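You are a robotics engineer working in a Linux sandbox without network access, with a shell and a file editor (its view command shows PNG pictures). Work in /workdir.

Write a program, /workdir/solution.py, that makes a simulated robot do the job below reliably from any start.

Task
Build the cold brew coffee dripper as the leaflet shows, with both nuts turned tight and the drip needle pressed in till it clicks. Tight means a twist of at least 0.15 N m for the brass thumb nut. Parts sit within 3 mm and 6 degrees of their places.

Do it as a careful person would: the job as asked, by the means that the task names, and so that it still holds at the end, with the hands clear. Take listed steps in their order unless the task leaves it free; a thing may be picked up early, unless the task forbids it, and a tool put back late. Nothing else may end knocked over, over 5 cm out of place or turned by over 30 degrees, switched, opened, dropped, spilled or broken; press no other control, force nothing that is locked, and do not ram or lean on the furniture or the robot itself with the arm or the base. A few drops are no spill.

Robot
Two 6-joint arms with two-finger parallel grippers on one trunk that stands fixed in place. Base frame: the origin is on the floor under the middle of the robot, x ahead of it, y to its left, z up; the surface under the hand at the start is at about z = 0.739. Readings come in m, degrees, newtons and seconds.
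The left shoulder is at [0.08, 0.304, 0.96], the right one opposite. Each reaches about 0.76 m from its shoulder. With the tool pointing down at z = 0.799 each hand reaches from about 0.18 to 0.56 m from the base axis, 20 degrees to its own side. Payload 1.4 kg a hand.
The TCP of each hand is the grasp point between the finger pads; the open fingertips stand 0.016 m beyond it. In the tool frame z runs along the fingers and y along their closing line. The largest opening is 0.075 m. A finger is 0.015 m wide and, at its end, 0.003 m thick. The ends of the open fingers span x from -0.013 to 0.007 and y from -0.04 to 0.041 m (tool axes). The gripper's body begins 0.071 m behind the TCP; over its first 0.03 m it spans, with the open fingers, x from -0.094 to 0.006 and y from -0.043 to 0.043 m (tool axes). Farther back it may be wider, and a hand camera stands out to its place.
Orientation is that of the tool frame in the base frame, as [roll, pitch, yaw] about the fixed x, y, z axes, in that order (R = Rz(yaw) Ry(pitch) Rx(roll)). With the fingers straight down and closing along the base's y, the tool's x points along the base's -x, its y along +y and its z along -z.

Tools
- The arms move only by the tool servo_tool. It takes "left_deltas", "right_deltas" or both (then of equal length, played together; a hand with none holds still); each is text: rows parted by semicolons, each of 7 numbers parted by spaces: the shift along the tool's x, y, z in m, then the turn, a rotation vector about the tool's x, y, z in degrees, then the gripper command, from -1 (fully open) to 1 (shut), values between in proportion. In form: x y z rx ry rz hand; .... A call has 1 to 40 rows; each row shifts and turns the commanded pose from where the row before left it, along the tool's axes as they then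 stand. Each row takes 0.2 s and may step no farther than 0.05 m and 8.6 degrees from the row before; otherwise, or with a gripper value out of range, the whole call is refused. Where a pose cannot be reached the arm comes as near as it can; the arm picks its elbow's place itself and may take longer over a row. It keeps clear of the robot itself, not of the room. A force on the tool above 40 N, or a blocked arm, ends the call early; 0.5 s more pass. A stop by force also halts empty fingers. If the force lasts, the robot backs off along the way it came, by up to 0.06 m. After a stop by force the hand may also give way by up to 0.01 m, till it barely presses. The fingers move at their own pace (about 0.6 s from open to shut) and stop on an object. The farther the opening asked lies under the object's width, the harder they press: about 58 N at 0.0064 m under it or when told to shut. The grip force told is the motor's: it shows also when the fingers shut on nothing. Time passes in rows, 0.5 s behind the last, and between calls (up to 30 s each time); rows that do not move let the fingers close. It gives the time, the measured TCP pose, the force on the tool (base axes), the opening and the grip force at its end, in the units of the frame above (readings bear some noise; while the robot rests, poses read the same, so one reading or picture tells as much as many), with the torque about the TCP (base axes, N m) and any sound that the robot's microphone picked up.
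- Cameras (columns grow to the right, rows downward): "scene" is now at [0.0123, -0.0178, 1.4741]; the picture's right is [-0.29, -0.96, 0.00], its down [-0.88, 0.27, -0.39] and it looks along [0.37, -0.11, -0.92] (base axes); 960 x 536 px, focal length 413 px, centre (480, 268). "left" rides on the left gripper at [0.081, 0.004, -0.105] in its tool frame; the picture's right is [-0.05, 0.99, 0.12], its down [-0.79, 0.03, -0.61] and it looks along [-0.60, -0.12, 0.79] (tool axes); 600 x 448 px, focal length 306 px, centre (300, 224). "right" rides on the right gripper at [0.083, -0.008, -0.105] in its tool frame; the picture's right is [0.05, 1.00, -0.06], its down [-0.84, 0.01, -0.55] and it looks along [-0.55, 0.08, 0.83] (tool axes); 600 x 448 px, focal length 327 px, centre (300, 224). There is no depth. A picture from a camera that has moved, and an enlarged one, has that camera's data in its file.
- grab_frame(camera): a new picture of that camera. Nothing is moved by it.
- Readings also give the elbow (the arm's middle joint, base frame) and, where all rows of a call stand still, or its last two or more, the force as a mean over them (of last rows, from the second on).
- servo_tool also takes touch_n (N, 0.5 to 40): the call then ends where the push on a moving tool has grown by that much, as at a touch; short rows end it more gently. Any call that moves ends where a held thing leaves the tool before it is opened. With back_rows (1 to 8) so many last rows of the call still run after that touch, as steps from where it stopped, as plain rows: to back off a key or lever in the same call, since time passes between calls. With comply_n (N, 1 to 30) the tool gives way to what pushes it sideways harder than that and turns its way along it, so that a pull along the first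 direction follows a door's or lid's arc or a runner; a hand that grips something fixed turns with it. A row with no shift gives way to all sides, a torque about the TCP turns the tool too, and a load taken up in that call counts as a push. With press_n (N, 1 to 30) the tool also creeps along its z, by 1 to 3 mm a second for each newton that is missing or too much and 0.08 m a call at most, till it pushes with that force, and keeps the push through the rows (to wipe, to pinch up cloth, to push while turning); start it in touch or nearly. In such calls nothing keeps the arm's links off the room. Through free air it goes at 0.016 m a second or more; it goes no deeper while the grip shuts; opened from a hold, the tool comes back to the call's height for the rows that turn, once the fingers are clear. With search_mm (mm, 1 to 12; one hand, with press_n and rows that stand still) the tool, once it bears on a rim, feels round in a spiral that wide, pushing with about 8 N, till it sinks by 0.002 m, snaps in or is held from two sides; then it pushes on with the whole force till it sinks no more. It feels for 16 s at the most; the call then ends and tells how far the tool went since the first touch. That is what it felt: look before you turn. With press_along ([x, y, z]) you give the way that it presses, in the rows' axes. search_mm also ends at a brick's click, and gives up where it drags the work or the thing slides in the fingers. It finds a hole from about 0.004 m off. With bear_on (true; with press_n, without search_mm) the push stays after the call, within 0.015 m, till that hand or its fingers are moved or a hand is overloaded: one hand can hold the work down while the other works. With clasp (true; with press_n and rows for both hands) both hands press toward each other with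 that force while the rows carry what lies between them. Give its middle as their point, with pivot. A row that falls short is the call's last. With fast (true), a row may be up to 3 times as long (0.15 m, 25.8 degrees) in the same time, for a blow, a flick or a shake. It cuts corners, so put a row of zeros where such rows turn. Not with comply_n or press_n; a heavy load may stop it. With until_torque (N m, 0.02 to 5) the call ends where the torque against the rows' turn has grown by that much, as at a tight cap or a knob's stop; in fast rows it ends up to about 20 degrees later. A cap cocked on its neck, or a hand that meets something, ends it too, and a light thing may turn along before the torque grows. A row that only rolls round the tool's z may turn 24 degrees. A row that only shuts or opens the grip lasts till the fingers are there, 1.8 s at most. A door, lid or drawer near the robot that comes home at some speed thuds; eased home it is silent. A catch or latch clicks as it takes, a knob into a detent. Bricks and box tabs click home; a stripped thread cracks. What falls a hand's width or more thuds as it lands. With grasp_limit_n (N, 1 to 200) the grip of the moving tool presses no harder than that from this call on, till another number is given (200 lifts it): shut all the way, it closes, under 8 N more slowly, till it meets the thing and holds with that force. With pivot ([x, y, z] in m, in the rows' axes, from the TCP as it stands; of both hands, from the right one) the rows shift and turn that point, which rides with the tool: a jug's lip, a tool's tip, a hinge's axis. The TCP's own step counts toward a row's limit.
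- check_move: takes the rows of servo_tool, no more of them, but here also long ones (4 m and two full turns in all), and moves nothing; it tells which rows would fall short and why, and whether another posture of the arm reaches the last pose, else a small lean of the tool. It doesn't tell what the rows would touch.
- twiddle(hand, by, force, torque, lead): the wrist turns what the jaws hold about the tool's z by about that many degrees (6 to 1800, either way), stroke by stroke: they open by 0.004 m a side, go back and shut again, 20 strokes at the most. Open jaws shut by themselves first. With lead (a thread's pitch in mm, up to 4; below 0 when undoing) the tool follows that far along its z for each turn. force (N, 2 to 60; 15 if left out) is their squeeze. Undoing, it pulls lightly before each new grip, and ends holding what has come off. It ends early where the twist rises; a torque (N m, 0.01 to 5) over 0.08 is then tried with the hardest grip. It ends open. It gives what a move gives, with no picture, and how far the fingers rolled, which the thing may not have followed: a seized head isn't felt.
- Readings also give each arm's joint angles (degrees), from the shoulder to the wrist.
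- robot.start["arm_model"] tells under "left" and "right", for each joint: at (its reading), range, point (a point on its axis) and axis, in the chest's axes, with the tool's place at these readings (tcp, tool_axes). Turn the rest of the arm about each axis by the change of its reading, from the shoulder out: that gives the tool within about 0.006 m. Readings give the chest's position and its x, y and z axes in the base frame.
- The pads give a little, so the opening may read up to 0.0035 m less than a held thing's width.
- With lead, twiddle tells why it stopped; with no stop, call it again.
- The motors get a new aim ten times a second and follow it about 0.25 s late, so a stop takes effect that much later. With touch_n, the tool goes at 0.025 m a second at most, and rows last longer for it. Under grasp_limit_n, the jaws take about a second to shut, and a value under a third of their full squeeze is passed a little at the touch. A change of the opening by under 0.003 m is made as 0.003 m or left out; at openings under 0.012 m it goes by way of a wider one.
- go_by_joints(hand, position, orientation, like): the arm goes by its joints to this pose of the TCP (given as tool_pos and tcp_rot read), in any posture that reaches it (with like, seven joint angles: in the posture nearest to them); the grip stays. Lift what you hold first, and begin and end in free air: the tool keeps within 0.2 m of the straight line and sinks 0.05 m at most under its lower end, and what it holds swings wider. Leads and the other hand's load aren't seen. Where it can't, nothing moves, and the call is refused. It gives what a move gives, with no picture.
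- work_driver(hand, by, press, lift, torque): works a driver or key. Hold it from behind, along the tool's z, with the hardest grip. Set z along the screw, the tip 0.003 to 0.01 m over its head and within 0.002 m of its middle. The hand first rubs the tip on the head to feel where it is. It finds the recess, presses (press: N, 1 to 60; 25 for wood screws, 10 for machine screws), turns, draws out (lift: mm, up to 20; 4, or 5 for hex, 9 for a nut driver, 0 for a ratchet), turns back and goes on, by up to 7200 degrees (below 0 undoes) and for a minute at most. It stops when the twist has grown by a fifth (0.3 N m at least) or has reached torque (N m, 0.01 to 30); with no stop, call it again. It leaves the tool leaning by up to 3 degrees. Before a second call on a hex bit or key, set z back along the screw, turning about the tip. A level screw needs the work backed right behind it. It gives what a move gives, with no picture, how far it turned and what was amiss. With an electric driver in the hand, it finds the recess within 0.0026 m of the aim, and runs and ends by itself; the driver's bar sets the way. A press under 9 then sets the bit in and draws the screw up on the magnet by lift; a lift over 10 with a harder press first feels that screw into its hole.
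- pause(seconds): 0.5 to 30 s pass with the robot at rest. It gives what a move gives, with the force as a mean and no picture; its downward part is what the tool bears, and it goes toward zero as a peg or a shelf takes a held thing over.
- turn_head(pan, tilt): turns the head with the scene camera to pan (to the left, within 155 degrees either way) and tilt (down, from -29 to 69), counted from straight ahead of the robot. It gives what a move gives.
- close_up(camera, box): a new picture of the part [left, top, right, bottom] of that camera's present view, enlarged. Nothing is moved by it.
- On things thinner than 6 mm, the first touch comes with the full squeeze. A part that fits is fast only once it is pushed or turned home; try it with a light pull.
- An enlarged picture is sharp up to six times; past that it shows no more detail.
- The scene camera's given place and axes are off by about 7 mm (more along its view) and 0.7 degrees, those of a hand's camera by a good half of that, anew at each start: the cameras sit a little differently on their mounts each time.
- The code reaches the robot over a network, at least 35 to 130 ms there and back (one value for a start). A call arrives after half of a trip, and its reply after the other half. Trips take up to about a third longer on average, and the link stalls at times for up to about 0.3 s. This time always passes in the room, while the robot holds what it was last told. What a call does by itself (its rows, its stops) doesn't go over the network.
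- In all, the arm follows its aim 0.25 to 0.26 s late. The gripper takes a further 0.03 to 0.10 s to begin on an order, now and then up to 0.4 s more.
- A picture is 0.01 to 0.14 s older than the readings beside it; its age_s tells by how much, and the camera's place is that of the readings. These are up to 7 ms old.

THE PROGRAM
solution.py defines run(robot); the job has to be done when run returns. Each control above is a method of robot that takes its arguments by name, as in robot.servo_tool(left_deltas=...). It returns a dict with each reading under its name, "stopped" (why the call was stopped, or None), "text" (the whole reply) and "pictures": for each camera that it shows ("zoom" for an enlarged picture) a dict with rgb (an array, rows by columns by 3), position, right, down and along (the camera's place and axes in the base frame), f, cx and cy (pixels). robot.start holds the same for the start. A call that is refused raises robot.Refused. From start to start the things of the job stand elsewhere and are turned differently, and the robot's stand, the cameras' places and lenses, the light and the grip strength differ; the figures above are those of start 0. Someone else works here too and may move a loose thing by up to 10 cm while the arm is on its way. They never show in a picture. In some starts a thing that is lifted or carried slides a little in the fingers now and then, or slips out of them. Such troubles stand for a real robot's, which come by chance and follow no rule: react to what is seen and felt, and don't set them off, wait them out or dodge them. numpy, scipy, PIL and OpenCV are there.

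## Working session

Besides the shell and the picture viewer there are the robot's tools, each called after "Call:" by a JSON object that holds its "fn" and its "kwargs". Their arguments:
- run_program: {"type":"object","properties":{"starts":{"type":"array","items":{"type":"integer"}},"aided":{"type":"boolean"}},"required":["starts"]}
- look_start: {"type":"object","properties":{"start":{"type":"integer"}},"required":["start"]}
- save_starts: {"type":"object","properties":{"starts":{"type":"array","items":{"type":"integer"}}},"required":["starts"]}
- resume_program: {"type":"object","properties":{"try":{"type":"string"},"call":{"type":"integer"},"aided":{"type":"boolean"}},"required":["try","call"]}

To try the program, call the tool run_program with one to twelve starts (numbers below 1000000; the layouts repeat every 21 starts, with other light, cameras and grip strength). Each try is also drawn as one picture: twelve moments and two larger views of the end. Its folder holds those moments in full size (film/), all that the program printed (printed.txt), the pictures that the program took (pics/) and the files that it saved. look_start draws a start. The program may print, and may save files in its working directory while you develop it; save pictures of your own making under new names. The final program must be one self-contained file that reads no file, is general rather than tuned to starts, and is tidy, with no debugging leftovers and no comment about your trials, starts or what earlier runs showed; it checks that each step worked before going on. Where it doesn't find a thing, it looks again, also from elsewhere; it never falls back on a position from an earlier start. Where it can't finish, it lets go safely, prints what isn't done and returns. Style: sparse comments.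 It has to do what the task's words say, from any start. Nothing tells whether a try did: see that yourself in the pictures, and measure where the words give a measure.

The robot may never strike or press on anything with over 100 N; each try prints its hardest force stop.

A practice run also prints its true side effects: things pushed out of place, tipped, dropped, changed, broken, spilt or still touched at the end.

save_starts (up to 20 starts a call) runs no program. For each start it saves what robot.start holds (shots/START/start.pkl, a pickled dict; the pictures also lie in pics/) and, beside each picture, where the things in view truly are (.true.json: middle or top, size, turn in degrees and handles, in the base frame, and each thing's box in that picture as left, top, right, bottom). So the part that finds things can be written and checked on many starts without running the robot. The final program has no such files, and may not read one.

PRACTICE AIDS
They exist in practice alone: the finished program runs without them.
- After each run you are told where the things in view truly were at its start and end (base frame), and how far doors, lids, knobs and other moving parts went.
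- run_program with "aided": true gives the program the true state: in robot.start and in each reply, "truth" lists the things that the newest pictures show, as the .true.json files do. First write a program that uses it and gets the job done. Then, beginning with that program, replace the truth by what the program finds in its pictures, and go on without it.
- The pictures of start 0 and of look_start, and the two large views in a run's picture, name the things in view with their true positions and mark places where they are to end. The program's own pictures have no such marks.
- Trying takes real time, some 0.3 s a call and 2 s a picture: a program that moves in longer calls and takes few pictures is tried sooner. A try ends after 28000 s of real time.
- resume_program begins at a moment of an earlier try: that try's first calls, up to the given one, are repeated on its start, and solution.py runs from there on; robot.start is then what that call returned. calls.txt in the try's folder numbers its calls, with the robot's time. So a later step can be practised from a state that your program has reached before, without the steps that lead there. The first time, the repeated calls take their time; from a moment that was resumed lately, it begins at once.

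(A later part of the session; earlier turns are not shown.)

```bash
cd /workdir && cat src/g_plan.py src/h_arm.py
```

```text
from f_find import *


# ---------------------------------------------------------------- planning

# Width of each part where it is held, and the heights over its foot that suit the fingertips, in mm.
GRIPS = {'cup': (60, (15, 23)), 'beaker': (52, (55, 72)), 'funnel': (56, (10, 15)), 'long': (22, (100, 120)),
         'shelf': (13.5, (2.5,)), 'amber': (54, (36, 52)), 'filter': (12, (39, 43)), 'dish': (56, (7, 11)),
         'short': (22, (42, 58)), 'nut': (24.4, (4, 6)), 'flask': (60, (42, 62)), 'needle': (12.6, (82,)),
         'lid': (60, (7, 10))}
SHELF_WALL, RIM = 29.25, 3.5 * MM
HOLLOW = ('cup', 'beaker', 'funnel', 'amber', 'dish', 'flask')
# The leaflet's steps, in mm: the part, its place along the base, the height of its foot over the base's foot, how far
# over that it first passes another part, where the snug fit begins, and the earlier steps whose parts take it.
Step = namedtuple('Step', 'kind x z entry snug on')
STEPS = [Step(*row) for row in (
    ('cup', 0, 12, 14, 14, ()), ('beaker', 0, 16, 28, 28, (0,)), ('funnel', 0, 93, 8, 8, (1,)),
    ('long', -SPAN, 13, 13, 13, ()), ('long', SPAN, 13, 13, 13, ()), ('shelf', 0, 145, 23, 23, (3, 4)),
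    ('amber', 0, 127, 28, 28, (5,)), ('filter', 0, 131, 59, 30, (6,)), ('dish', 0, 184, 6, 6, (6,)),
    ('short', -SPAN, 155, 13, 13, (3,)), ('short', SPAN, 155, 13, 13, (4,)), ('shelf', 0, 225, 20, 20, (9, 10)),
    ('nut', -SPAN, 241, 4, 4, (9,)), ('nut', SPAN, 241, 4, 4, (10,)), ('flask', 0, 213, 22, 22, (11,)),
    ('needle', 0, 217, 73, 12, (14,)), ('lid', 0, 284, 31, 31, (14,)))]
NUT_TRAVEL, PITCH = 6, 1
TIGHT, HARDEST_PUSH, STRETCHED = 0.28, 30, 48 * DEG


def styles(kind, size):
    """Ways to hold a part, as tool poses in its frame, and what each costs."""
    found = []
    for lean in np.array([0, 8, 16, 24, 31, 37, 43, 48, 52, 55, 58, 61, 65, 70, 80, 90, 105, -75, -90]) * DEG:
        tips = frame(R=tool_axes(0, lean)) @ frame((np.interp(lean, (0, 40 * DEG), (2.5 * MM, -2 * MM)), 0, -0.016))
        tips[0, 3] += np.sign(lean) * np.interp(abs(lean) / DEG, (30, 55, 70, 80), (0, 4.5, 4.5, 3)) * MM
        for k, height in enumerate(GRIPS[kind][1]):
            cost = ((lean - 10 * DEG) / (45 * DEG)) ** 2 + 0.3 * k
            if kind == 'shelf':
                found += [(frame(R=rz(a * DEG)) @ shifted(tips, np.array([0, side * SHELF_WALL, height]) * MM * size),
                           cost + abs(a) / 40) for side in (-1, 1) for a in (-14, 0, 14) if 0 <= lean < 60 * DEG]
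            else:
                found.append((raised(tips, height * MM * size), cost))
    return [np.array(column) for column in zip(*found)]


def rim_pinches(kind, size):
    """Tool poses in a hollow part's frame that have its rim between the fingers, most of them aslant."""
    shape = SHAPES[kind]
    return np.array([frame((0, side * (shape.radius * size - 1.5 * MM), shape.height * size - 8 * MM),
                           rx(-side * slant * DEG) @ tool_axes(0, lean * DEG)) @ frame(-PADS)
                     for side, lean, slant in product((-1, 1), (-20, 0, 20, 40), (0, 14, 24, 32, 38, 44, 50, 56))])


def squared(hold):
    """The hold that comes of a slanted pinch once the part has tipped flat against the pads."""
    middle, closing = apply(hold, PADS), hold[:3, 1]
    return frame(middle, rot(unit(np.cross(UP, closing)) * np.arcsin(closing[2]))) @ shifted(hold, -middle)


class Room:
    """What an arm can run into."""

    def __init__(self, world, arm, but=(), alone=False):
        self.world, self.arm = world, arm
        self.items = [(t.shape, t.pose(), world.size_of(t.kind)) for t in world.known(but) if not t.held]
        self.items.append((TRUNK, np.eye(4), 1.0))
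        for other in () if alone else set(world.arms.values()) - {arm}:
            balls = other.balls()[FINGER_BALLS - 12:] + (0, 0, 0, 0.02)
            self.items.append((Shape(Balls(np.vstack([balls, (*other.pose()[:3, 3], 0.06)]))), np.eye(4), 1.0))

    def only(self, thing, T):
        room = copy(self)
        room.items = [(thing.shape, T, self.world.size_of(thing.kind))]
        return room

    def gaps(self, balls, far=0.04):
        """Distance from each ball to the nearest thing."""
        flat = balls.reshape(-1, 4)
        P, r = flat[:, :3], flat[:, 3]
        nearest = np.full(len(P), far)
        low, high = P.min(0, initial=9) - 0.05 - far, P.max(0, initial=-9) + 0.05 + far
        for shape, T, size in self.items:
            middle, half = apply(T, shape.middle * size), np.abs(T[:3, :3]) @ (shape.high - shape.middle) * size
            if np.all(middle + half > low) and np.all(middle - half < high):
                k = np.flatnonzero(P[:, 2] - r - nearest < middle[2] + half[2])
                k = k[np.max(np.abs(P[k] - middle) - half, 1) < r[k] + nearest[k]]
                if len(k):
                    nearest[k] = np.minimum(nearest[k], shape.distance(apply(inv(T), P[k]) / size) * size - r[k])
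        return nearest.reshape(balls.shape[:-1])

    def clearance(self, q, gap, load=np.zeros((0, 4))):
        """The least room round the arm in each posture; the fingers may come nearer the table than the rest."""
        balls = self.arm.balls(q, gap, load)
        over_table = balls[..., 2] - balls[..., 3] - self.world.table
        over_table[..., :FINGER_BALLS] *= 6
        room = np.minimum(self.gaps(balls), over_table)
        room[..., FINGER_BALLS:] -= 3 * MM
        room[..., -LINK_BALLS:] -= 5 * MM
        return room.min(-1)

    def passable(self, path, gap, load, margin, ends):
        """Whether the joint path keeps the margin, which shrinks toward ends that lie closer to things."""
        q = self.arm.subdivide(path, 0.012, 4 * DEG)
        at = self.arm.tool(q)[:, :3, 3]
        for end, clearance in ends:
            way = np.linalg.norm(at - self.arm.tool(end)[:3, 3], axis=1) + 0.05 * np.abs(q - end).max(1)
            margin = np.minimum(margin, clearance - 1.5 * MM + 0.15 * way)
        return bool(np.all(self.clearance(q, gap, load) > margin))

    def route(self, start, goal, gap, load):
        """Postures that lead from start to goal, or None."""
        arm, rng = self.arm, self.world.rng
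        ends = [(q, float(self.clearance(q, gap, load))) for q in (start, goal)]
        for margin, count in ((0.025, 60), (0.015, 150), (0.007, 300)):
            def free(*path):
                return self.passable(path, gap, load, margin, ends)

            if free(start, goal):
                return [start, goal]
            share = np.clip(rng.uniform(-0.4, 1.4, (6 * count, 1)), 0, 1)
            T = arm.tool(start + share * (goal - start))
            out = unit((T[:, :3, 3] - shoulder(arm.name)) * (1, 1, 0))
            bold = rng.uniform(0.1, 1, (len(T), 1))
            shift = UP * rng.uniform(0, 0.25, (len(T), 1)) - out * rng.uniform(0, 0.15, (len(T), 1)) + rng.normal(0, 0.04, (len(T), 3))
            via = arm.posture(shifted(T, bold * shift))
            via[:, 3] = np.minimum(via[:, 3], JOINT_HIGH[3] - 9 * DEG)
            via = via[arm.leeway(via) > 2 * DEG]
            via = via[self.clearance(via, gap, load) > margin][:count]
            via = sorted(via, key=lambda q: arm.way(start, q) + arm.way(q, goal))
            firsts, lasts = [], []
            for q in via:
                first, last = free(start, q), free(q, goal)
                if first and last:
                    return [start, q, goal]
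                firsts, lasts = firsts + [q] * first, lasts + [q] * last
                for a, b in [(q, b) for b in lasts[-4:] if first] + [(a, q) for a in firsts[-4:] if last]:
                    if free(a, b):
                        return [start, a, b, goal]
        return None


# The tool's pose at the part, the part's pose, the open hand's pose clear of it, the width that is held, the opening,
# the lift that frees the part, and whether this is where the part belongs.
Grasp = namedtuple('Grasp', 'arm tool part clear width opening rise home')


class Grasps:
    """For each way to hold a thing, the best side from which an arm takes or leaves it at one pose."""

    def __init__(self, room, thing, T, rise, home=False, holds=None, width=None):
        arm, size, kind = room.arm, room.world.size_of(thing.kind), thing.kind
        holds, cost = styles(kind, size) if holds is None else (holds, np.zeros(len(holds)))
        width = width or GRIPS[kind][0] * MM * size
        opening = min(OPEN, width + (0.008 if home else 0.016) + 0.014 * np.abs(holds[:, 2, 1]).max())
        if kind in SYMMETRY:
            sides = np.arange(0, 6.2, SYMMETRY[kind])
        elif 25 * DEG < tilt_of(T) < 155 * DEG:
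            sides = np.arctan2(T[2, 1], T[2, 0]) + np.arange(0, 6.2, 15 * DEG)
        else:
            sides = bearing(arm.name, T[:3, 3]) - yaw_of(T) + np.arange(0, 6.2, 15 * DEG)
        parts = T @ frame(R=rz(sides))
        tools = parts @ holds[:, None]
        total = cost[:, None] + 12 * tools[..., 2, 1] ** 2
        total[np.abs(tools[..., 2, 1] - holds[:, None, 2, 1]) > 0.55] = np.inf
        itself = room.only(thing, T)

        def toll(poses, gap, live, loaded=False):
            """What it costs to be there, for the worst of the poses."""
            tolls = np.where(live, 0.0, np.inf)
            for pose in poses:
                q = arm.posture(pose)
                leeway = arm.leeway(q)
                tolls[leeway < 2 * DEG] = np.inf
                k = np.isfinite(tolls)
                clear = room.clearance(q[k], gap)
                if not loaded:
                    clear = np.minimum(clear, 6 * itself.gaps(arm.balls(q[k], gap), 0.006).min(-1, initial=1))
                tight = np.where(clear > 1 * MM, 4 * np.exp(-np.abs(clear) / 0.005), np.inf) + 3 * np.exp(-leeway[k] / (5 * DEG))
                tolls[k] = np.maximum(tolls[k], tight + (q[k, 4] / 1.1) ** 2 + (q[k, 5] / 2.5) ** 2)
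            return tolls

        total += toll([tools], opening, np.isfinite(total))
        if kind == 'needle' and home:
            q = arm.posture(tools)
            lead = HARDEST_PUSH * arm.wind_up(q, T[:3, 3])
            total += np.abs(lead).max(-1) / (10 * DEG) + np.maximum(0, 1 - arm.leeway(q + lead) / (2 * DEG))
        total += 0.5 * toll([raised(tools, rise), raised(tools, rise / 2)], width, np.isfinite(total), True)
        tips = tools[..., :3, 3] + 0.016 * tools[..., :3, 2]
        over = (apply(T, thing.shape.corners * size)[:, 2].max() - tips[..., 2:]) + max(0.022, 0.6 * rise * (kind == 'filter'))
        back = -tools[..., :3, 2]
        beside = (thing.shape.radius * size + 0.03) / (np.linalg.norm(back[..., :2], axis=-1, keepdims=True) + 1e-6)
        ways = np.array([back * np.minimum(over / np.maximum(back[..., 2:], 0.1), beside), UP * over])
        tolls = np.array([toll([shifted(tools, way * t) for t in (1, 0.6, 0.3)], opening, np.isfinite(total)) for way in ways])
        total += 0.5 * tolls.min(0)
        self.cost = total.min(1)
        clear = shifted(tools, np.where((tolls[0] <= tolls[1])[..., None], *ways))
        self.best = [Grasp(arm, tools[k, s], parts[s], clear[k, s], width, opening, rise, home)
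                     for k, s in enumerate(total.argmin(1))]
from g_plan import *


# ---------------------------------------------------------------- moving

class Setback(Exception):
    """A step didn't go as planned and has to be begun again."""


class Stopped(Setback):
    """The robot ended a move early."""


class Astray(Setback):
    """A thing isn't where it was thought to be."""


class Arm(Limb):
    """Moves by true poses, which it turns into the poses that have to be commanded."""

    FRICTION = np.array([0.05, 0.3, 0.12, 0.45, 0.45, 0.48]) * DEG
    LAG = np.array([0, 0, 0, 0.45, 0.45, 0.45])
    STIFFNESS = np.array([400, 400, 400, 10, 10, 10])

    def connect(self, call):
        self.call, self.opening, self.load = call, OPEN, None
        self.command = self.read
        self.relax()

    def relax(self):
        """Takes the place where the arm has got to as the place where it is meant to be."""
        self.meant, self.sense, self.trim = self.q, np.zeros(6), np.zeros(6)

    @property
    def aim(self):
        """The true posture that the present command stands for."""
        return self.meant + self.error(self.levers_at(self.meant))

    @property
    def parked(self):
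        a = SIDE[self.name] * 65 * DEG
        return inverse(self.name, frame(shoulder(self.name) + 0.25 * heading(a) + UP * 0.05, tool_axes(a, 0)))

    def send(self, commands, **options):
        """Each command is a pose or a new opening of the fingers."""
        rows, now, stride = [], self.command, np.array([0.048, 8.3 * DEG]) * (3 if options.get('fast') else 1)
        for T in commands:
            if np.isscalar(T):
                self.opening, T = T, now
            last, count = now, 1 + int(np.max(gap_between(now, T) / stride))
            for k in range(count):
                D = inv(now) @ blend(last, T, (k + 1) / count)
                shift, turn = D[:3, 3].round(4), (rotvec(D[:3, :3]) / DEG).round(2)
                now = now @ frame(shift, rot(turn * DEG))
                rows.append((' '.join(f'{value:.4f}' for value in (*shift, *turn, 1 - 2 * self.opening / OPEN)), now))
        for k in range(0, len(rows), 40):
            texts, poses = zip(*rows[k:k + 40])
            reply = self.call('servo_tool', **{self.name + '_deltas': '; '.join(texts)}, **options)
            self.command = poses[-1]
            if reply['stopped']:
                self.stay(reply)
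                raise Stopped(reply['stopped'])

    def stay(self, reply):
        """After a stop, makes the place where the arm stands its command again."""
        self.command = self.read
        self.relax()
        position, orientation, like = (reply[self.name + key] for key in ('_tool_pos', '_tcp_rot', '_joint angles'))
        with suppress(Setback):
            self.call('go_by_joints', hand=self.name, position=position, orientation=orientation, like=like)

    def follow(self, postures, opening=None, **options):
        """Goes through these true postures, one in each row, with each joint's command ahead by its friction and lag."""
        aims = []
        for q in self.angles_to_read(np.array(postures)):
            self.sense, self.meant = np.clip(self.sense + (q - self.meant) / (0.25 * DEG), -1, 1), q
            aims.append(q + self.sense * self.FRICTION + self.trim)
        aims += self.LAG * np.diff(aims, axis=0, append=aims[-1:])
        self.send([opening] * (opening is not None) + list(forward(self.name, np.clip(aims, JOINT_LOW, JOINT_HIGH))), **options)

    def travel(self, path):
        postures = []
        for a, b in zip(path, path[1:]):
            stretch = self.subdivide(np.array([a, b]), 0.032 if self.load else 0.042, 7.5 * DEG)
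            postures += [(2 * a + stretch[1]) / 3, *(stretch[1:-1]), (stretch[-2] + 2 * b) / 3, b]
        self.trim = np.zeros(6)
        self.follow(postures + postures[-1:])

    def straight(self, start, *poses, step):
        """Postures from pose to pose, at most `step` apart."""
        way = []
        for A, B in zip((start,) + poses, poses):
            count = 1 + int(np.max(np.divide(gap_between(A, B), (step, 6 * DEG))))
            way += [blend(A, B, (k + 1) / count) for k in range(count)]
        return list(self.posture(np.array(way)))

    def line(self, *poses, step=0.012, **options):
        postures = self.straight(self.tool(self.aim), *poses, step=step)
        self.follow(postures + postures[-1:], **options)

    def stroke(self, T, run_up=0.007 * UP):
        """Comes to T with every joint from one side. What that misses by repeats, and is allowed for from then on."""
        start = self.posture(shifted(T, run_up)) + np.array([0.35, 0, 0, 0, -0.7, 0.7]) * DEG
        postures = self.straight(self.tool(self.aim), self.tool(start), step=0.01)
        self.follow(postures + list(start + np.outer((0, 0.35, 0.65, 0.87, 1, 1), self.posture(T) - start)))

    def learn(self):
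        self.trim = np.clip(self.trim + 0.8 * (self.meant - self.q), -1.5 * DEG, 1.5 * DEG)

    def settle(self, T, within, run_up=0.007 * UP):
        for k in range(4):
            self.stroke(T, run_up)
            miss = apply(self.pose(), TIPS) - apply(T, TIPS)
            note('   settle', miss / MM, gap_between(T, self.pose())[1] / DEG, self.trim / DEG)  # DEV
            if norm(miss) < within * (1 + k / 3):
                return
            if norm(miss) > 6 * MM:
                raise Setback("something is in the hand's way")
            self.learn()

    @contextmanager
    def way_back(self):
        """If the work inside fails, takes the hand straight back to where that began."""
        start = self.tool(self.aim)
        try:
            yield
        except Setback:
            with suppress(Setback):
                self.ease()
                self.line(start, step=0.008)
            raise

    def jaws(self, opening, squeeze=200):
        self.send([opening], grasp_limit_n=squeeze)
        return self.gap

    def ease(self, *opening):
        """Takes the strain out of the joints, so that the hand doesn't jump when the fingers open."""
        self.relax()
        self.send([blend(self.command, self.read, 0.5), self.read, self.read, *opening])

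    def wind_up(self, q, point):
        """How far the soft joints' commands must lead for each newton of straight downward push at a point."""
        _, points, axes = chain(self.name, q)
        return -np.cross(axes, point - points)[..., 2] / self.STIFFNESS

    def press(self, T, point, more):
        """Aims at T and pushes down on the point by so many newtons more."""
        q = self.posture(T)
        self.trim = self.trim + more * self.wind_up(q, point)
        self.trim[3:] += 0.5 * np.clip(self.meant - self.q, -DEG, DEG)[3:]
        self.follow([q] * 3)

    @property
    def twisting(self):
        """The clockwise torque that the wrist puts on what it holds, by how far it lags beyond its friction."""
        axes = chain(self.name, self.q)[2][4:, 2]
        return -axes @ ((self.meant + self.trim - self.q) * self.STIFFNESS)[4:] / (axes @ axes)
```

```bash
cd /workdir && cat src/i_sight.py src/dev.py exp/main.py tools/build.py
```

```text
from h_arm import *


# ---------------------------------------------------------------- looking

LOOKOUTS = np.array([(4, 7, 91, 81, 0, -9), (-8, -10, 107, 66, -12, -35), (-22, 49, 27, 72, 0, 0), (-46, 1, 97, 78, 3, 41)])


class Observer:
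    """Keeps the world's belief in step with what the cameras show."""

    def __init__(self, robot):
        self.robot, self.world = robot, World(robot.start, Arm)
        self.arms = list(self.world.arms.values())
        self.views = {name: Picture(data, name) for name, data in robot.start['pictures'].items()}
        self.heard, self.setbacks = '', 0
        for arm in self.arms:
            arm.connect(self.call)

    def call(self, tool, **arguments):
        try:
            reply = getattr(self.robot, tool)(**arguments)
        except self.robot.Refused as refusal:
            raise Setback(f'the robot refused {tool}: {refusal}') from refusal
        self.heard += str(reply.get('heard', ''))
        if 'left_tool_pos' in reply:
            for arm in self.arms:
                arm.take_readings(reply)
        return reply

    def whole(self, camera):
        self.raw = self.call('grab_frame', camera=camera)['pictures'][camera]
        self.views[camera] = Picture(self.raw, camera)
        return self.views[camera]

    def close_up(self, camera, points):
        """An enlarged picture of these points."""
        view, arm = self.views[camera], self.world.arms.get(camera)
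        P = apply(inv(arm.pose() @ arm.mount if arm else self.world.camera(view)), points)
        uv = np.clip(view.project(P), 0, view.size)
        half = view.size / 2 * np.clip(np.max((np.ptp(uv, axis=0) + 30) / view.size), 0.4 if arm else 0.2, 1)
        if half[0] > 0.42 * view.size[0]:
            return self.whole(camera)
        middle = np.clip((uv.min(0) + uv.max(0)) / 2, half, view.size - half)
        box = [float(value) for value in (*(middle - half), *(middle + half))]
        return Picture(self.call('close_up', camera=camera, box=box)['pictures']['zoom'], camera)

    def mosaic(self):
        """The whole table, from enlarged parts of the scene camera's view."""
        view = self.whole('scene')
        near = view.project(apply(inv(view.told), (0.16, 0, self.world.table)))[1]
        half, tiles = view.size / 6, []
        for row in (1, 2.85):
            for column in (-1.88, 0, 1.88):
                middle = np.clip((view.size[0] / 2 + column * half[0], near - row * half[1]), half, view.size - half)
                box = [float(value) for value in (*(middle - half), *(middle + half))]
                tiles.append(self.call('close_up', camera='scene', box=box)['pictures']['zoom'])
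        return Picture(stitch(self.raw, tiles), 'scene')

    def pictures(self, arm, points):
        """Close-ups from the arm's camera and, unless the points are hidden from it, from the scene camera."""
        scene = self.views['scene']
        seen = unhidden(apply(inv(self.world.camera(scene)), evenly(points, 60)), self.world.blockers(scene, self.world.things))
        return [self.close_up(camera, points) for camera in (arm.name, 'scene')[:1 + (seen.mean() > 0.1)]]

    def sight(self, pictures, things, *doubts, least=0.55, toll=0.03):
        """Fits the things to the pictures; each doubt tells how far some things may have shifted."""
        world, tried = self.world, []
        before = world.belief.P.copy()
        for k, doubt in enumerate(({}, *doubts)):
            world.belief.P = before.copy()
            for thing, sigma in doubt.items():
                thing.loosen(sigma)
            fit = world.fit(pictures, things)
            expected = 8 + sum(len(t.support) * CLARITY.get(things[t.index].kind, 1) for t in fit.traces)
            tried.append((np.prod(fit.support()) / expected - toll * k, fit, world.belief.P))
            if tried[-1][0] > 0.74 - 0.08 * k and fit.x @ fit.x < 12 + 20 * k:
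                break
        mark, fit, world.belief.P = max(tried, key=lambda row: row[0])
        import dev; dev.sighted(self, pictures, things, tried, fit)  # DEV
        if mark < least - 0.03 * min(self.setbacks, 5):
            world.belief.P = before
            return False
        world.accept(fit)
        return True

    def go(self, arm, goal, opening=None):
        """Takes the arm to a posture, round whatever is in the way."""
        gap = arm.gap if opening is None else max(arm.gap, opening)
        load = np.zeros((0, 4))
        if arm.load:
            load = with_radii(apply(inv(arm.pose()) @ arm.load.place(), evenly(arm.load.shape.skin, 90)), 1 * MM)
        path = Room(self.world, arm).route(arm.aim, goal, gap, load)
        if path is None:
            raise Setback('there is no free way for the arm')
        arm.opening = arm.opening if opening is None else opening
        arm.travel(path)

    def park(self, *arms):
        for arm in arms:
            if np.abs(arm.aim - arm.parked).max() > 0.2:
                self.go(arm, arm.parked, None if arm.load else OPEN)

    def look_around(self, arm, stray=0):
        """Looks over the table from several postures, which also tells the arm's joint errors."""
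        world, side = self.world, SIDE[arm.name]
        for q in LOOKOUTS * (side, 1, 1, 1, 1, side):
            q = (q + world.rng.normal(0, stray, 6) * (1, 0, 0, 0, 0, 1) - world.rng.uniform(0, stray) * np.eye(6)[3]) * DEG
            if arm.leeway(q) < 0 or Room(world, arm).clearance(q, OPEN) < 0.025:
                continue
            self.go(arm, q)
            picture = self.whole(arm.name)
            back = inv(world.camera(picture))
            seen = [t for t in world.known() if t.kind not in (*FITTINGS, *GLASS) and picture.shows(apply(back, t.middle), 25)]
            seen = sorted(seen, key=lambda t: -t.shape.reach / norm(apply(back, t.middle)))[:8]
            if seen:
                self.sight([picture], seen, {}, {})
            if len(world.known()) < len(world.things):
                Finder(world, picture).find_lost()
        self.park(arm)

    def survey(self):
        world = self.world
        for arm in self.arms:
            world.fit_fingers(self.views[arm.name])
            arm.travel([arm.aim, arm.parked])
        self.call('turn_head', pan=0, tilt=56)
        self.call('pause', seconds=0.5)
        finder = Finder(world, self.mosaic())
        finder.find_lost()
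        for arm in self.arms:
            self.look_around(arm)
        finder.find_lost(lenient=True)
        unseen = [t for t in world.things if t.lost and t.kind not in FITTINGS]
        for thing in unseen:
            thing.lose()
        if unseen:
            self.search()
        world.belief.loosen(SCALE, 0.008)

    def search(self):
        """Looks over the table from the head and, while a part is missing, with the hands' cameras."""
        def missing():
            return {t.kind for t in self.world.things if t.lost and t.astray}

        self.park(*self.arms)
        finder = Finder(self.world, self.mosaic())
        finder.review()
        for arm in self.arms:
            if missing() and not arm.load:
                self.look_around(arm, min(6 * self.setbacks + 4, 22))
        finder.find_lost(lenient=True, kinds=missing())
import sys, time, os, pickle, re, numpy as np, cv2
np.set_printoptions(precision=2,suppress=True,linewidth=220)
TIME={};LIMIT=3000;BEAT=time.time();OUT=None;REC=None;N=0;STOP=99;T0=time.time()
def note(*a):
    global OUT
    if OUT is None: OUT=open('say.txt','w')
    print('%d/%.0f/%.0f'%(REC.n,REC.t,time.time()-T0) if REC else '',*[('%.3g'%x if isinstance(x,float) else re.sub(r'\[ +','[',re.sub(' +',' ',str(x))) if isinstance(x,np.ndarray) else x) for x in a],file=OUT,flush=True)
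class Done(BaseException): pass
def watchdog():
    import faulthandler
    while time.time()-BEAT<240 and time.time()-T0<LIMIT: time.sleep(2)
    faulthandler.dump_traceback(open('hang.txt','w'));os._exit(3)
class Rec:
    def __init__(s, robot):
        global REC
        s._r=robot; s.start=robot.start; s.Refused=robot.Refused; s.n=0; s.t=robot.start.get('time_s',0); s.f=open('log.pkl','wb'); s.last=robot.start;REC=s;s.truth={}
        s._put('start',{},robot.start)
        import threading;threading.Thread(target=watchdog,daemon=True).start()
    def _put(s,name,kw,r):
        global BEAT;BEAT=time.time()
        d={k:v for k,v in r.items() if k!='pictures'};d['real']=time.time()-T0;d['took']=dict(TIME)
        d['pictures']={c:{k:v for k,v in p.items() if k!='rgb'} for c,p in r['pictures'].items()}
        pickle.dump((s.n,name,kw,d),s.f); s.f.flush()
        if r.get('truth'): s.truth=r['truth']
    def __getattr__(s,name):
        def call(**kw):
            t0=time.time();r=getattr(s._r,name)(**kw);TIME[name]=TIME.get(name,0)+time.time()-t0;s.n+=1; s._put(name,kw,r);s.t=r.get('time_s',s.t)
            if 'left_tool_pos' in r: s.last=r
            if r.get('stopped'): note('STOP',r['stopped'][:110])
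            for l in r['text'].splitlines():
                if re.search('sound|heard|click|thud|crack',l): note('SOUND',l[:150])
            return r
        return call
def sighted(job,pictures,things,tried,fit):
    global N
    w=job.world;x=w.outcome(fit);t=things[0];N+=1
    arm=w.arms.get(pictures[0].camera)
    from a_geom import inv,apply
    rel=lambda x: t.pose(x)[:3,3]-(arm.pose(x)[:3,3] if arm else 0)
    note('    sight#%d'%N,','.join(t.kind for t in things),' '.join('%.2f'%r[0] for r in tried),' '.join('%.2f/%d'%fit.support(view=v) for v in range(len(pictures))),'z2 %.0f'%(fit.x@fit.x),'d',(rel(x)-rel(w.belief.x))*1000)
    ims=[]
    for v,p in enumerate(pictures):
        im=p.rgb.copy()
        for tr in fit.traces:
            if tr.view==v:
                for u,s in zip(tr.uv,tr.support): cv2.circle(im,tuple((u*8).round().astype(int).tolist()),6,(0,255,0) if s>.4 else (255,0,0),-1,cv2.LINE_AA,3)
        ims.append(cv2.resize(im,None,fx=448/im.shape[0],fy=448/im.shape[0],interpolation=cv2.INTER_AREA))
    os.makedirs('ov',exist_ok=True);cv2.imwrite('ov_%03d.jpg'%N,np.hstack(ims)[...,::-1])
def checkpoint(job):
    r=job.robot;job.robot=None
    for v in job.views.values():
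        for k in ('tones','hues','pyramid'): v.__dict__.pop(k,None)
    import gzip
    keep={k:v.rgb for k,v in job.views.items()};raw=job.raw;job.raw=None
    for v in job.views.values(): v.rgb=None
    pickle.dump(job,gzip.open('state_%d.pkl'%REC.n,'wb',1));job.robot=r;job.raw=raw
    for k,v in job.views.items(): v.rgb=keep[k]
    note('== checkpoint',len(job.built),'s %.4f table %.4f real %.0f'%(job.world.scale,job.world.table,time.time()-T0),'cpu %.0f'%time.process_time(),{k:round(v) for k,v in TIME.items()})
    truth(job)
    if len(job.built)>=STOP: raise Done
def truth(job):
    T=REC.truth if REC else [];b=[t for t in T if 'base' in t['name']]
    if b:
        b=b[0];s=b['size'][0]/.2;a=np.radians(b['yaw']);R=np.array([[np.cos(a),np.sin(a)],[-np.sin(a),np.cos(a)]])
        note('   truth s %.3f'%s,b['centre'],b['yaw'],*['%s %s %s t%.0f%s;'%(t['name'].split()[-1],(d*1000/s).round(),((np.array(t['foot_top_z'])-b['foot_top_z'][0])*1000/s).round(1),t.get('tilt',0),' y%.0f'%((t['yaw']-b['yaw']+45)%90-45) if 'post' in t['name'] or 'shelf' in t['name'] else '') for t in T[::-1] if t is not b and np.all(np.abs(d:=R@(np.array(t['centre'])-b['centre'])[:2])<(.1,.06))])
def restore(f,robot=None):
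    import gzip
    job=pickle.load(gzip.open(f,'rb'));job.robot=robot
    from c_shapes import SHAPES
    for t in job.world.things: t.shape=SHAPES[t.kind]
    for a in job.world.arms.values(): a.levers=a.levers_at(a.q)
    import j_choose;job.tower=j_choose.Tower(job.base)
    if REC: REC.n=int(f.split('_')[-1][:-4])
    return job
def final(job):
    note('== final',len(job.built),'real %.0f'%(time.time()-T0),'cpu %.0f'%time.process_time(),{k:round(v) for k,v in TIME.items()})
    if REC and not job.base.lost:
        import numpy as np
        p=job.close_up('scene',np.vstack([t.corners for t in [job.base]+job.built]));cv2.imwrite('final.jpg',p.rgb[...,::-1]);truth(job)
import sys; sys.path.insert(0,'/workdir/src')
import k_build, dev, traceback
dev.LIMIT=5400
def run(robot):
    try: k_build.run(robot)
    except dev.Done: pass
    except Exception: dev.note(traceback.format_exc());print(traceback.format_exc()[-600:])
"""src/*.py -> one file without the DEV lines"""
import glob,re,sys
out=['"""Builds the cold brew coffee dripper: finds its parts by their edges in the pictures and fits them in the leaflet\'s order."""\n']
for f in sorted(glob.glob('/workdir/src/?_*.py'),key=lambda f:f.replace('c_body','c_z')):
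    L=[l for l in open(f).read().splitlines() if not l.endswith('# DEV') and not re.match(r'from [a-z]_\w+ import \*',l)]
    out.append('\n'.join(L).strip('\n')+'\n\n')
s='\n'.join(out).rstrip()+'\n'
compile(s,'solution.py','exec');open(sys.argv[1] if len(sys.argv)>1 else '/workdir/solution.py','w').write(s);print(len(s.splitlines()),'lines')
```

```bash
cd /workdir && cat src/c_shapes.py src/a_geom.py
```

```text
from b_kin import *


# ---------------------------------------------------------------- shapes

SLACK = 0.05 * MM


class Wall:
    """A convex outline, scaled along an upward profile of (size, height) corners in mm."""

    def __init__(self, outline, profile, centre=(0, 0), sharp=False):
        self.round = outline is None
        if self.round:
            a = np.arange(48) * np.pi / 24
            outline = np.c_[np.cos(a), np.sin(a)]
        self.outline = np.asarray(outline, float)
        self.profile = np.array(profile, float) * MM
        self.centre = np.array(centre, float) * MM
        self.sharp = sharp
        self.sides = np.roll(self.outline, -1, 0) - self.outline
        self.normals = unit(self.sides[:, ::-1] * (1, -1))
        self.offsets = np.sum(self.normals * self.outline, 1)

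    def sizes_at(self, z):
        for (a, z0), (b, z1) in zip(self.profile, self.profile[1:]):
            if z0 < z < z1:
                return a, b
        return None

    def loop(self, size, z, step):
        ends = np.cumsum(np.linalg.norm(self.sides, axis=1))
        count = 4 * max(6, int(ends[-1] * size / step / 4))
        at = (np.arange(count) + 0.5) * ends[-1] / count
        k = np.searchsorted(ends, at)
        along = unit(self.sides[k])
        xy = (self.outline[k] + self.sides[k] - along * (ends[k] - at)[:, None]) * size + self.centre
        return np.c_[xy, np.full(count, z), along, np.zeros(count)]

    def uprights(self, eye, step):
        """Upright edges: a sharp outline's corners, or else the two contours seen from the eye."""
        found = []
        to_eye = eye[:2] - self.centre
        for (a, z0), (b, z1) in zip(self.profile, self.profile[1:]):
            if z1 - z0 < 2.5 * MM:
                continue
            if self.sharp:
                spots = self.outline
            elif self.round:
                cos = (a + (b - a) * (eye[2] - z0) / (z1 - z0)) / (norm(to_eye) + 1e-9)
                if abs(cos) > 0.97:
                    continue
                angles = np.arctan2(to_eye[1], to_eye[0]) + np.arccos(cos) * np.array([-1, 1])
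                spots = np.c_[np.cos(angles), np.sin(angles)]
            else:
                facing = self.normals @ to_eye > self.offsets * a
                spots = self.outline[facing != np.roll(facing, 1)]
            count = max(2, int((z1 - z0) / step))
            t = (np.arange(count)[:, None] + 0.5) / count
            for spot in spots:
                low, high = np.r_[spot * a + self.centre, z0], np.r_[spot * b + self.centre, z1]
                found.append(np.c_[low + t * (high - low), np.tile(unit(high - low), (count, 1))])
        return found

    def outside(self, xy, size):
        """Signed distance of points from the outline."""
        if self.round:
            return np.linalg.norm(xy - self.centre, axis=-1) - size
        return np.max((xy - self.centre) @ self.normals.T - self.offsets * size, -1)

    def clip(self, start, way, size):
        """The stretch of each line that runs inside the outline."""
        start = start - self.centre
        if not self.round:
            return clip_planes(start, way, self.normals, self.offsets * size - SLACK)
        a, b = np.sum(way * way, 1) + 1e-15, np.sum(start * way, 1)
        root = b * b - a * (np.sum(start * start, 1) - (size - SLACK) ** 2)
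        half = np.where(root > 0, np.sqrt(np.abs(root)), -1.0)
        return (-b - half) / a, (-b + half) / a


def clip_planes(start, way, normals, offsets):
    rate = way @ normals.T
    rate[np.abs(rate) < 1e-12] = 1e-12
    t = (offsets - start @ normals.T) / rate
    return np.where(rate < 0, t, -np.inf).max(1), np.where(rate > 0, t, np.inf).min(1)


class Piece:
    """One outer wall less the walls of its holes."""

    def __init__(self, outer, *holes, clear=False, rings=(), step=2 * MM):
        self.outer, self.clear, self.step = outer, clear, step
        self.walls = (outer,) + holes
        loops = [w.loop(size, z, step) for w in self.walls for size, z in w.profile]
        loops += [outer.loop(outer.profile[-1, 0], z * MM, 2 * step) for z in rings]
        self.loops = np.vstack(loops)
        self.corners = np.vstack([np.c_[outer.outline * size + outer.centre, np.full(len(outer.outline), z)]
                                  for size, z in outer.profile])
        levels = np.unique(np.concatenate([w.profile[:, 1] for w in self.walls]))
        self.slabs = []
        for z0, z1 in zip(levels, levels[1:]):
            z = (z0 + z1) / 2
            self.slabs.append((z0, z1, outer.sizes_at(z), [(h, h.sizes_at(z)) for h in holes if h.sizes_at(z)]))

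    def edges(self, eye):
        return np.vstack([self.loops] + [e for w in self.walls for e in w.uprights(eye, self.step)])

    def hides(self, P, eye):
        hidden = np.zeros(len(P), bool)
        way = eye - P
        way[np.abs(way[:, 2]) < 1e-9, 2] = 1e-9
        for z0, z1, sizes, holes in () if self.clear else self.slabs:
            ta, tb = (z0 + SLACK - P[:, 2]) / way[:, 2], (z1 - SLACK - P[:, 2]) / way[:, 2]
            t0, t1 = self.outer.clip(P[:, :2], way[:, :2], min(sizes))
            t0 = np.maximum(np.maximum(t0, np.minimum(ta, tb)), 0)
            t1 = np.minimum(np.minimum(t1, np.maximum(ta, tb)), 1)
            k = np.flatnonzero((t1 > t0) & ~hidden)
            for hole, widths in holes:
                if len(k):
                    ends = [hole.outside(P[k, :2] + t[k, None] * way[k, :2], max(widths)) for t in (t0, t1)]
                    k = k[np.maximum(*ends) > SLACK]
            hidden[k] = True
        return hidden

    def distance(self, P):
        nearest = np.full(len(P), np.inf)
        for z0, z1, sizes, holes in self.slabs:
            aside = self.outer.outside(P[:, :2], max(sizes))
            for hole, widths in holes:
                aside = np.maximum(aside, -hole.outside(P[:, :2], min(widths)))
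            above = np.maximum(z0 - P[:, 2], P[:, 2] - z1)
            nearest = np.minimum(nearest, np.where((aside > 0) & (above > 0), np.hypot(aside, above), np.maximum(aside, above)))
        return nearest


class Domed(Piece):
    """A cylinder with a rounded top, of which only the contour shows."""

    def __init__(self, radius, side, height):
        super().__init__(turned((radius, 0), (radius, side), (0.7 * radius, height)), step=1.5 * MM)
        self.centre, self.axes = UP * side * MM, np.array([radius, radius, height - side]) * MM

    def edges(self, eye):
        edges, to_eye = super().edges(eye), (eye - self.centre) / self.axes
        across = unit(np.cross(to_eye, UP))
        axes, a = np.array([across, np.cross(across, unit(to_eye))]), np.linspace(0.1, np.pi - 0.1, 22)
        contour = to_eye / (to_eye @ to_eye) + np.c_[np.cos(a), np.sin(a)] @ axes
        along = unit(np.c_[-np.sin(a), np.cos(a)] @ axes * self.axes)
        return np.vstack([edges[edges[:, 2] < self.centre[2] - SLACK], np.c_[self.centre + contour * self.axes, along]])

    def hides(self, P, eye):
        return super().hides(P, eye) & ((P[:, 2] < self.centre[2]) | (np.linalg.norm((P - self.centre) / self.axes, axis=1) > 1.1))


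class Solid:
    """The convex hull of corners in mm, with those of its edges that show well."""

    def __init__(self, corners, lines=()):
        self.corners = np.array(corners, float) * MM
        planes = np.unique(ConvexHull(self.corners).equations.round(7), axis=0)
        self.normals, self.offsets = planes[:, :3], -planes[:, 3]
        rows = [np.zeros((0, 6))]
        for a, b, count in lines:
            a, b, t = np.multiply(a, MM), np.multiply(b, MM), (np.arange(count)[:, None] + 0.5) / count
            rows.append(np.c_[a + t * (b - a), np.tile(unit(b - a), (count, 1))])
        self.lines = np.vstack(rows)

    def edges(self, eye):
        return self.lines

    def hides(self, P, eye):
        t0, t1 = clip_planes(P, eye - P, self.normals, self.offsets - SLACK)
        return np.minimum(t1, 1) > np.maximum(t0, 0)

    def distance(self, P):
        return np.max(P @ self.normals.T - self.offsets, 1)


class Balls:
    def __init__(self, balls):
        self.centres, self.radii = balls[:, :3], balls[:, 3]
        self.corners = np.vstack([self.centres + np.outer(self.radii, 1.8 * d) for d in np.r_[np.eye(3), -np.eye(3)]])

    def hides(self, P, eye):
        way, to = P - eye, self.centres - eye
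        length = np.linalg.norm(way, axis=1, keepdims=True)
        along = way @ to.T / length
        return np.any((np.sum(to * to, 1) - along ** 2 < self.radii ** 2) & (along > 0) & (along < length), 1)

    def distance(self, P):
        return np.min(np.linalg.norm(P[:, None] - self.centres, axis=2) - self.radii, 1)


class Shape:
    """A union of pieces, with its origin in the middle of its foot."""

    def __init__(self, *pieces):
        self.pieces = pieces
        self.corners = np.vstack([p.corners for p in pieces])
        self.low, self.high = self.corners.min(0), self.corners.max(0)
        self.height = self.high[2]
        self.radius = np.linalg.norm(self.corners[:, :2], axis=1).max()
        self.middle = (self.low + self.high) / 2
        self.reach = np.linalg.norm(self.corners - self.middle, axis=1).max()

    def edges(self, eye):
        """Rows of point and direction along every edge."""
        return np.vstack([p.edges(eye) for p in self.pieces])

    def hides(self, P, eye):
        way, to = unit(P - eye), self.middle - eye
        near = np.flatnonzero(to @ to - (way @ to) ** 2 < self.reach ** 2)
        hidden = np.zeros(len(P), bool)
        for piece in self.pieces if len(near) else ():
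            hidden[near] |= piece.hides(P[near], eye)
        return hidden

    def distance(self, P):
        return np.min([p.distance(P) for p in self.pieces], 0)

    @cached_property
    def skin(self):
        """Points spread over the surface."""
        counts = np.minimum(np.ceil((self.high - self.low) / (1.5 * MM)).astype(int) + 1, 70)
        axes = [np.linspace(a, b, n) for a, b, n in zip(self.low, self.high, counts)]
        P = np.stack(np.meshgrid(*axes), -1).reshape(-1, 3)
        P = P[np.random.default_rng(0).permutation(len(P))[:30000]]
        inner = np.all([self.distance(P + d * 1.6 * MM) < 1e-6 for d in np.r_[np.eye(3), -np.eye(3)]], 0)
        P = np.vstack([self.corners, P[(self.distance(P) < 1e-6) & ~inner]])
        return P[np.unique(np.round(P / (10 * MM)), axis=0, return_index=True)[1]]


def turned(*profile):
    return Wall(None, profile)


def square(*profile, x=0):
    return Wall([(1, -1), (1, 1), (-1, 1), (-1, -1)], profile, (x, 0), sharp=True)


def block(length, width, height, y=0):
    outline = np.array([(1, -1), (1, 1), (-1, 1), (-1, -1)]) * (length / 2, width / 2)
    return Piece(Wall(outline, [(1, 0), (1, height)], (0, y), sharp=True), step=4 * MM)


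def plate(discs, height, facets):
    a = np.arange(facets) * 2 * np.pi / facets
    points = np.vstack([np.c_[x + r * np.cos(a), y + r * np.sin(a)] for x, y, r in discs])
    return Wall(points[ConvexHull(points).vertices], [(1, 0), (1, height)])


SPAN = 72
SHAPES = {
    'base': Shape(Piece(plate([(x, y, 14) for x in (-86, 86) for y in (-48, 48)], 26, 16),
                        turned((30.5, 12), (30.5, 25), (31.5, 26)),
                        *[square((6.3, 12), (6.3, 25), (7.3, 26), x=x) for x in (-SPAN, SPAN)], step=3 * MM)),
    'shelf': Shape(Piece(plate([(0, 0, 36), (SPAN, 0, 17), (-SPAN, 0, 17)], 10, 24),
                         turned((22.5, 0), (22.5, 9), (23.5, 10)),
                         *[square((6.4, 0), (6.4, 9), (7.4, 10), x=x) for x in (-SPAN, SPAN)], step=3 * MM)),
    'cup': Shape(Piece(turned((29, 0), (30, 1), (30, 31.8)), turned((26.6, 4), (26.6, 31), (27.6, 31.8)))),
    'beaker': Shape(Piece(turned((24.2, 0), (26, 2), (26, 84.7)), turned((23, 4), (23, 84.7)),
                          clear=True, rings=(35, 47, 59, 71))),
    'funnel': Shape(Piece(turned((20.4, 0), (22.4, 2), (22.4, 8), (28, 8), (28, 22.7)),
                          turned((2.7, 0), (2.7, 3), (19.2, 3), (19.2, 11), (25, 15), (25.3, 22.7)))),
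    'long': Shape(Piece(square((5, 0), (6, 1), (6, 13), (11, 13), (11, 132), (6, 132), (6, 154), (5, 155)), step=3 * MM)),
    'amber': Shape(Piece(turned((20.2, 0), (22, 2), (22, 28), (27, 28), (27, 62.7)),
                         turned((18.8, 4), (18.8, 31), (24, 34), (24, 62.7)), clear=True)),
    'filter': Shape(Piece(turned((17, 0), (18, 1), (18, 4), (2, 4), (2, 37), (6, 39), (6, 49), (5, 50)))),
    'dish': Shape(Piece(turned((22, 0), (23.4, 1.5), (23.4, 6), (28, 6), (28, 17.7)),
                        turned((20.3, 2.6), (20.3, 9), (25.6, 12), (25.6, 17.7)))),
    'short': Shape(Piece(square((11, 0), (11, 70), (6, 70), (6, 77.5), (5, 78.7))),
                   Piece(turned((3, 78.7), (3, 89), (2, 90)))),
    'nut': Shape(Domed(12.2, 10.5, 16)),
    'flask': Shape(Piece(turned((20.2, 0), (22, 2), (22, 22), (30, 22), (30, 76.6)),
                         turned((19, 3), (19, 25), (27, 28), (27, 76.6)), clear=True, rings=(35.7, 46, 56.5, 67)),
                   Piece(turned((7.8, 3), (7.8, 16)), turned((3, 3), (3, 12), (6, 16)))),
    'needle': Shape(Piece(turned((1.5, 0), (3, 2), (3, 80.5), (6.3, 80.5), (6.3, 98), (4.4, 100)))),
    'lid': Shape(Piece(turned((24.8, 0), (26.4, 1.6), (26.4, 6), (30, 6), (30, 15), (29, 16)),
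                       turned((9.2, 0), (7.7, 1.4), (7.7, 16)))),
    'rack': Shape(block(220, 60, 18.8)),
    'rest': Shape(block(184, 10.5, 15.5, -40), block(184, 10.5, 15.5, 40), block(10.5, 69.5, 6)),
    'leaflet': Shape(Solid([(x, y, z) for y in (-226, 226) for x, z in ((-2, 0), (156, 274), (175, 0))])),
}
from collections import namedtuple
from contextlib import contextmanager, suppress
from copy import copy
from functools import cached_property, lru_cache, partial
from itertools import combinations, islice, product

import cv2
import numpy as np
from scipy.spatial import ConvexHull

UP = np.array([0.0, 0.0, 1.0])
DEG = np.pi / 180
MM = 0.001


# ---------------------------------------------------------------- geometry

def unit(v):
    return v / (np.linalg.norm(v, axis=-1, keepdims=True) + 1e-12)


def norm(v):
    return float(np.linalg.norm(v))


def rot(vec):
    return cv2.Rodrigues(np.asarray(vec, float))[0]


def rotvec(R):
    w = np.array([R[2, 1] - R[1, 2], R[0, 2] - R[2, 0], R[1, 0] - R[0, 1]]) / 2
    sin, cos = norm(w), (np.trace(R) - 1) / 2
    if cos < -0.99:
        return cv2.Rodrigues(np.ascontiguousarray(R))[0].ravel()
    return w * (np.arctan2(sin, cos) / sin if sin > 1e-9 else 1.0)


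def about(k, a):
    i, j = (k + 1) % 3, (k + 2) % 3
    R = np.zeros(np.shape(a) + (3, 3))
    R[..., k, k], R[..., i, i], R[..., j, i] = 1, np.cos(a), np.sin(a)
    R[..., j, j], R[..., i, j] = R[..., i, i], -R[..., j, i]
    return R


rx, ry, rz = (partial(about, k) for k in range(3))


def frame(p=(0, 0, 0), R=np.eye(3)):
    p = np.asarray(p, float)
    T = np.zeros((p.shape[:-1] or R.shape[:-2]) + (4, 4))
    T[..., :3, :3], T[..., :3, 3], T[..., 3, 3] = R, p, 1
    return T


def inv(T):
    return frame(-T[:3, :3].T @ T[:3, 3], T[:3, :3].T)


def apply(T, P):
    return np.asarray(P, float) @ T[:3, :3].T + T[:3, 3]


def shifted(T, d):
    return frame(T[..., :3, 3] + d, T[..., :3, :3])


def raised(T, h):
    return shifted(T, UP * h)


def blend(A, B, t):
    turn = rotvec(A[:3, :3].T @ B[:3, :3])
    return frame(A[:3, 3] + t * (B[:3, 3] - A[:3, 3]), A[:3, :3] @ rot(t * turn))


def gap_between(A, B):
    return norm(A[:3, 3] - B[:3, 3]), norm(rotvec(A[:3, :3].T @ B[:3, :3]))


def wrap(a, period=2 * np.pi):
    return (a + period / 2) % period - period / 2


def yaw_of(T):
    return float(np.arctan2(T[1, 0], T[0, 0]))


def tilt_of(T):
    return float(np.arccos(np.clip(T[2, 2], -1, 1)))


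def heading(a):
    return np.array([np.cos(a), np.sin(a), 0.0])


def twist(v):
    return frame(v[:3], rot(v[3:6]))


def scaled(s):
    return np.diag([s, s, s, 1.0])


def note(*a):  # DEV
    import dev  # DEV
    dev.note(*a)  # DEV
```

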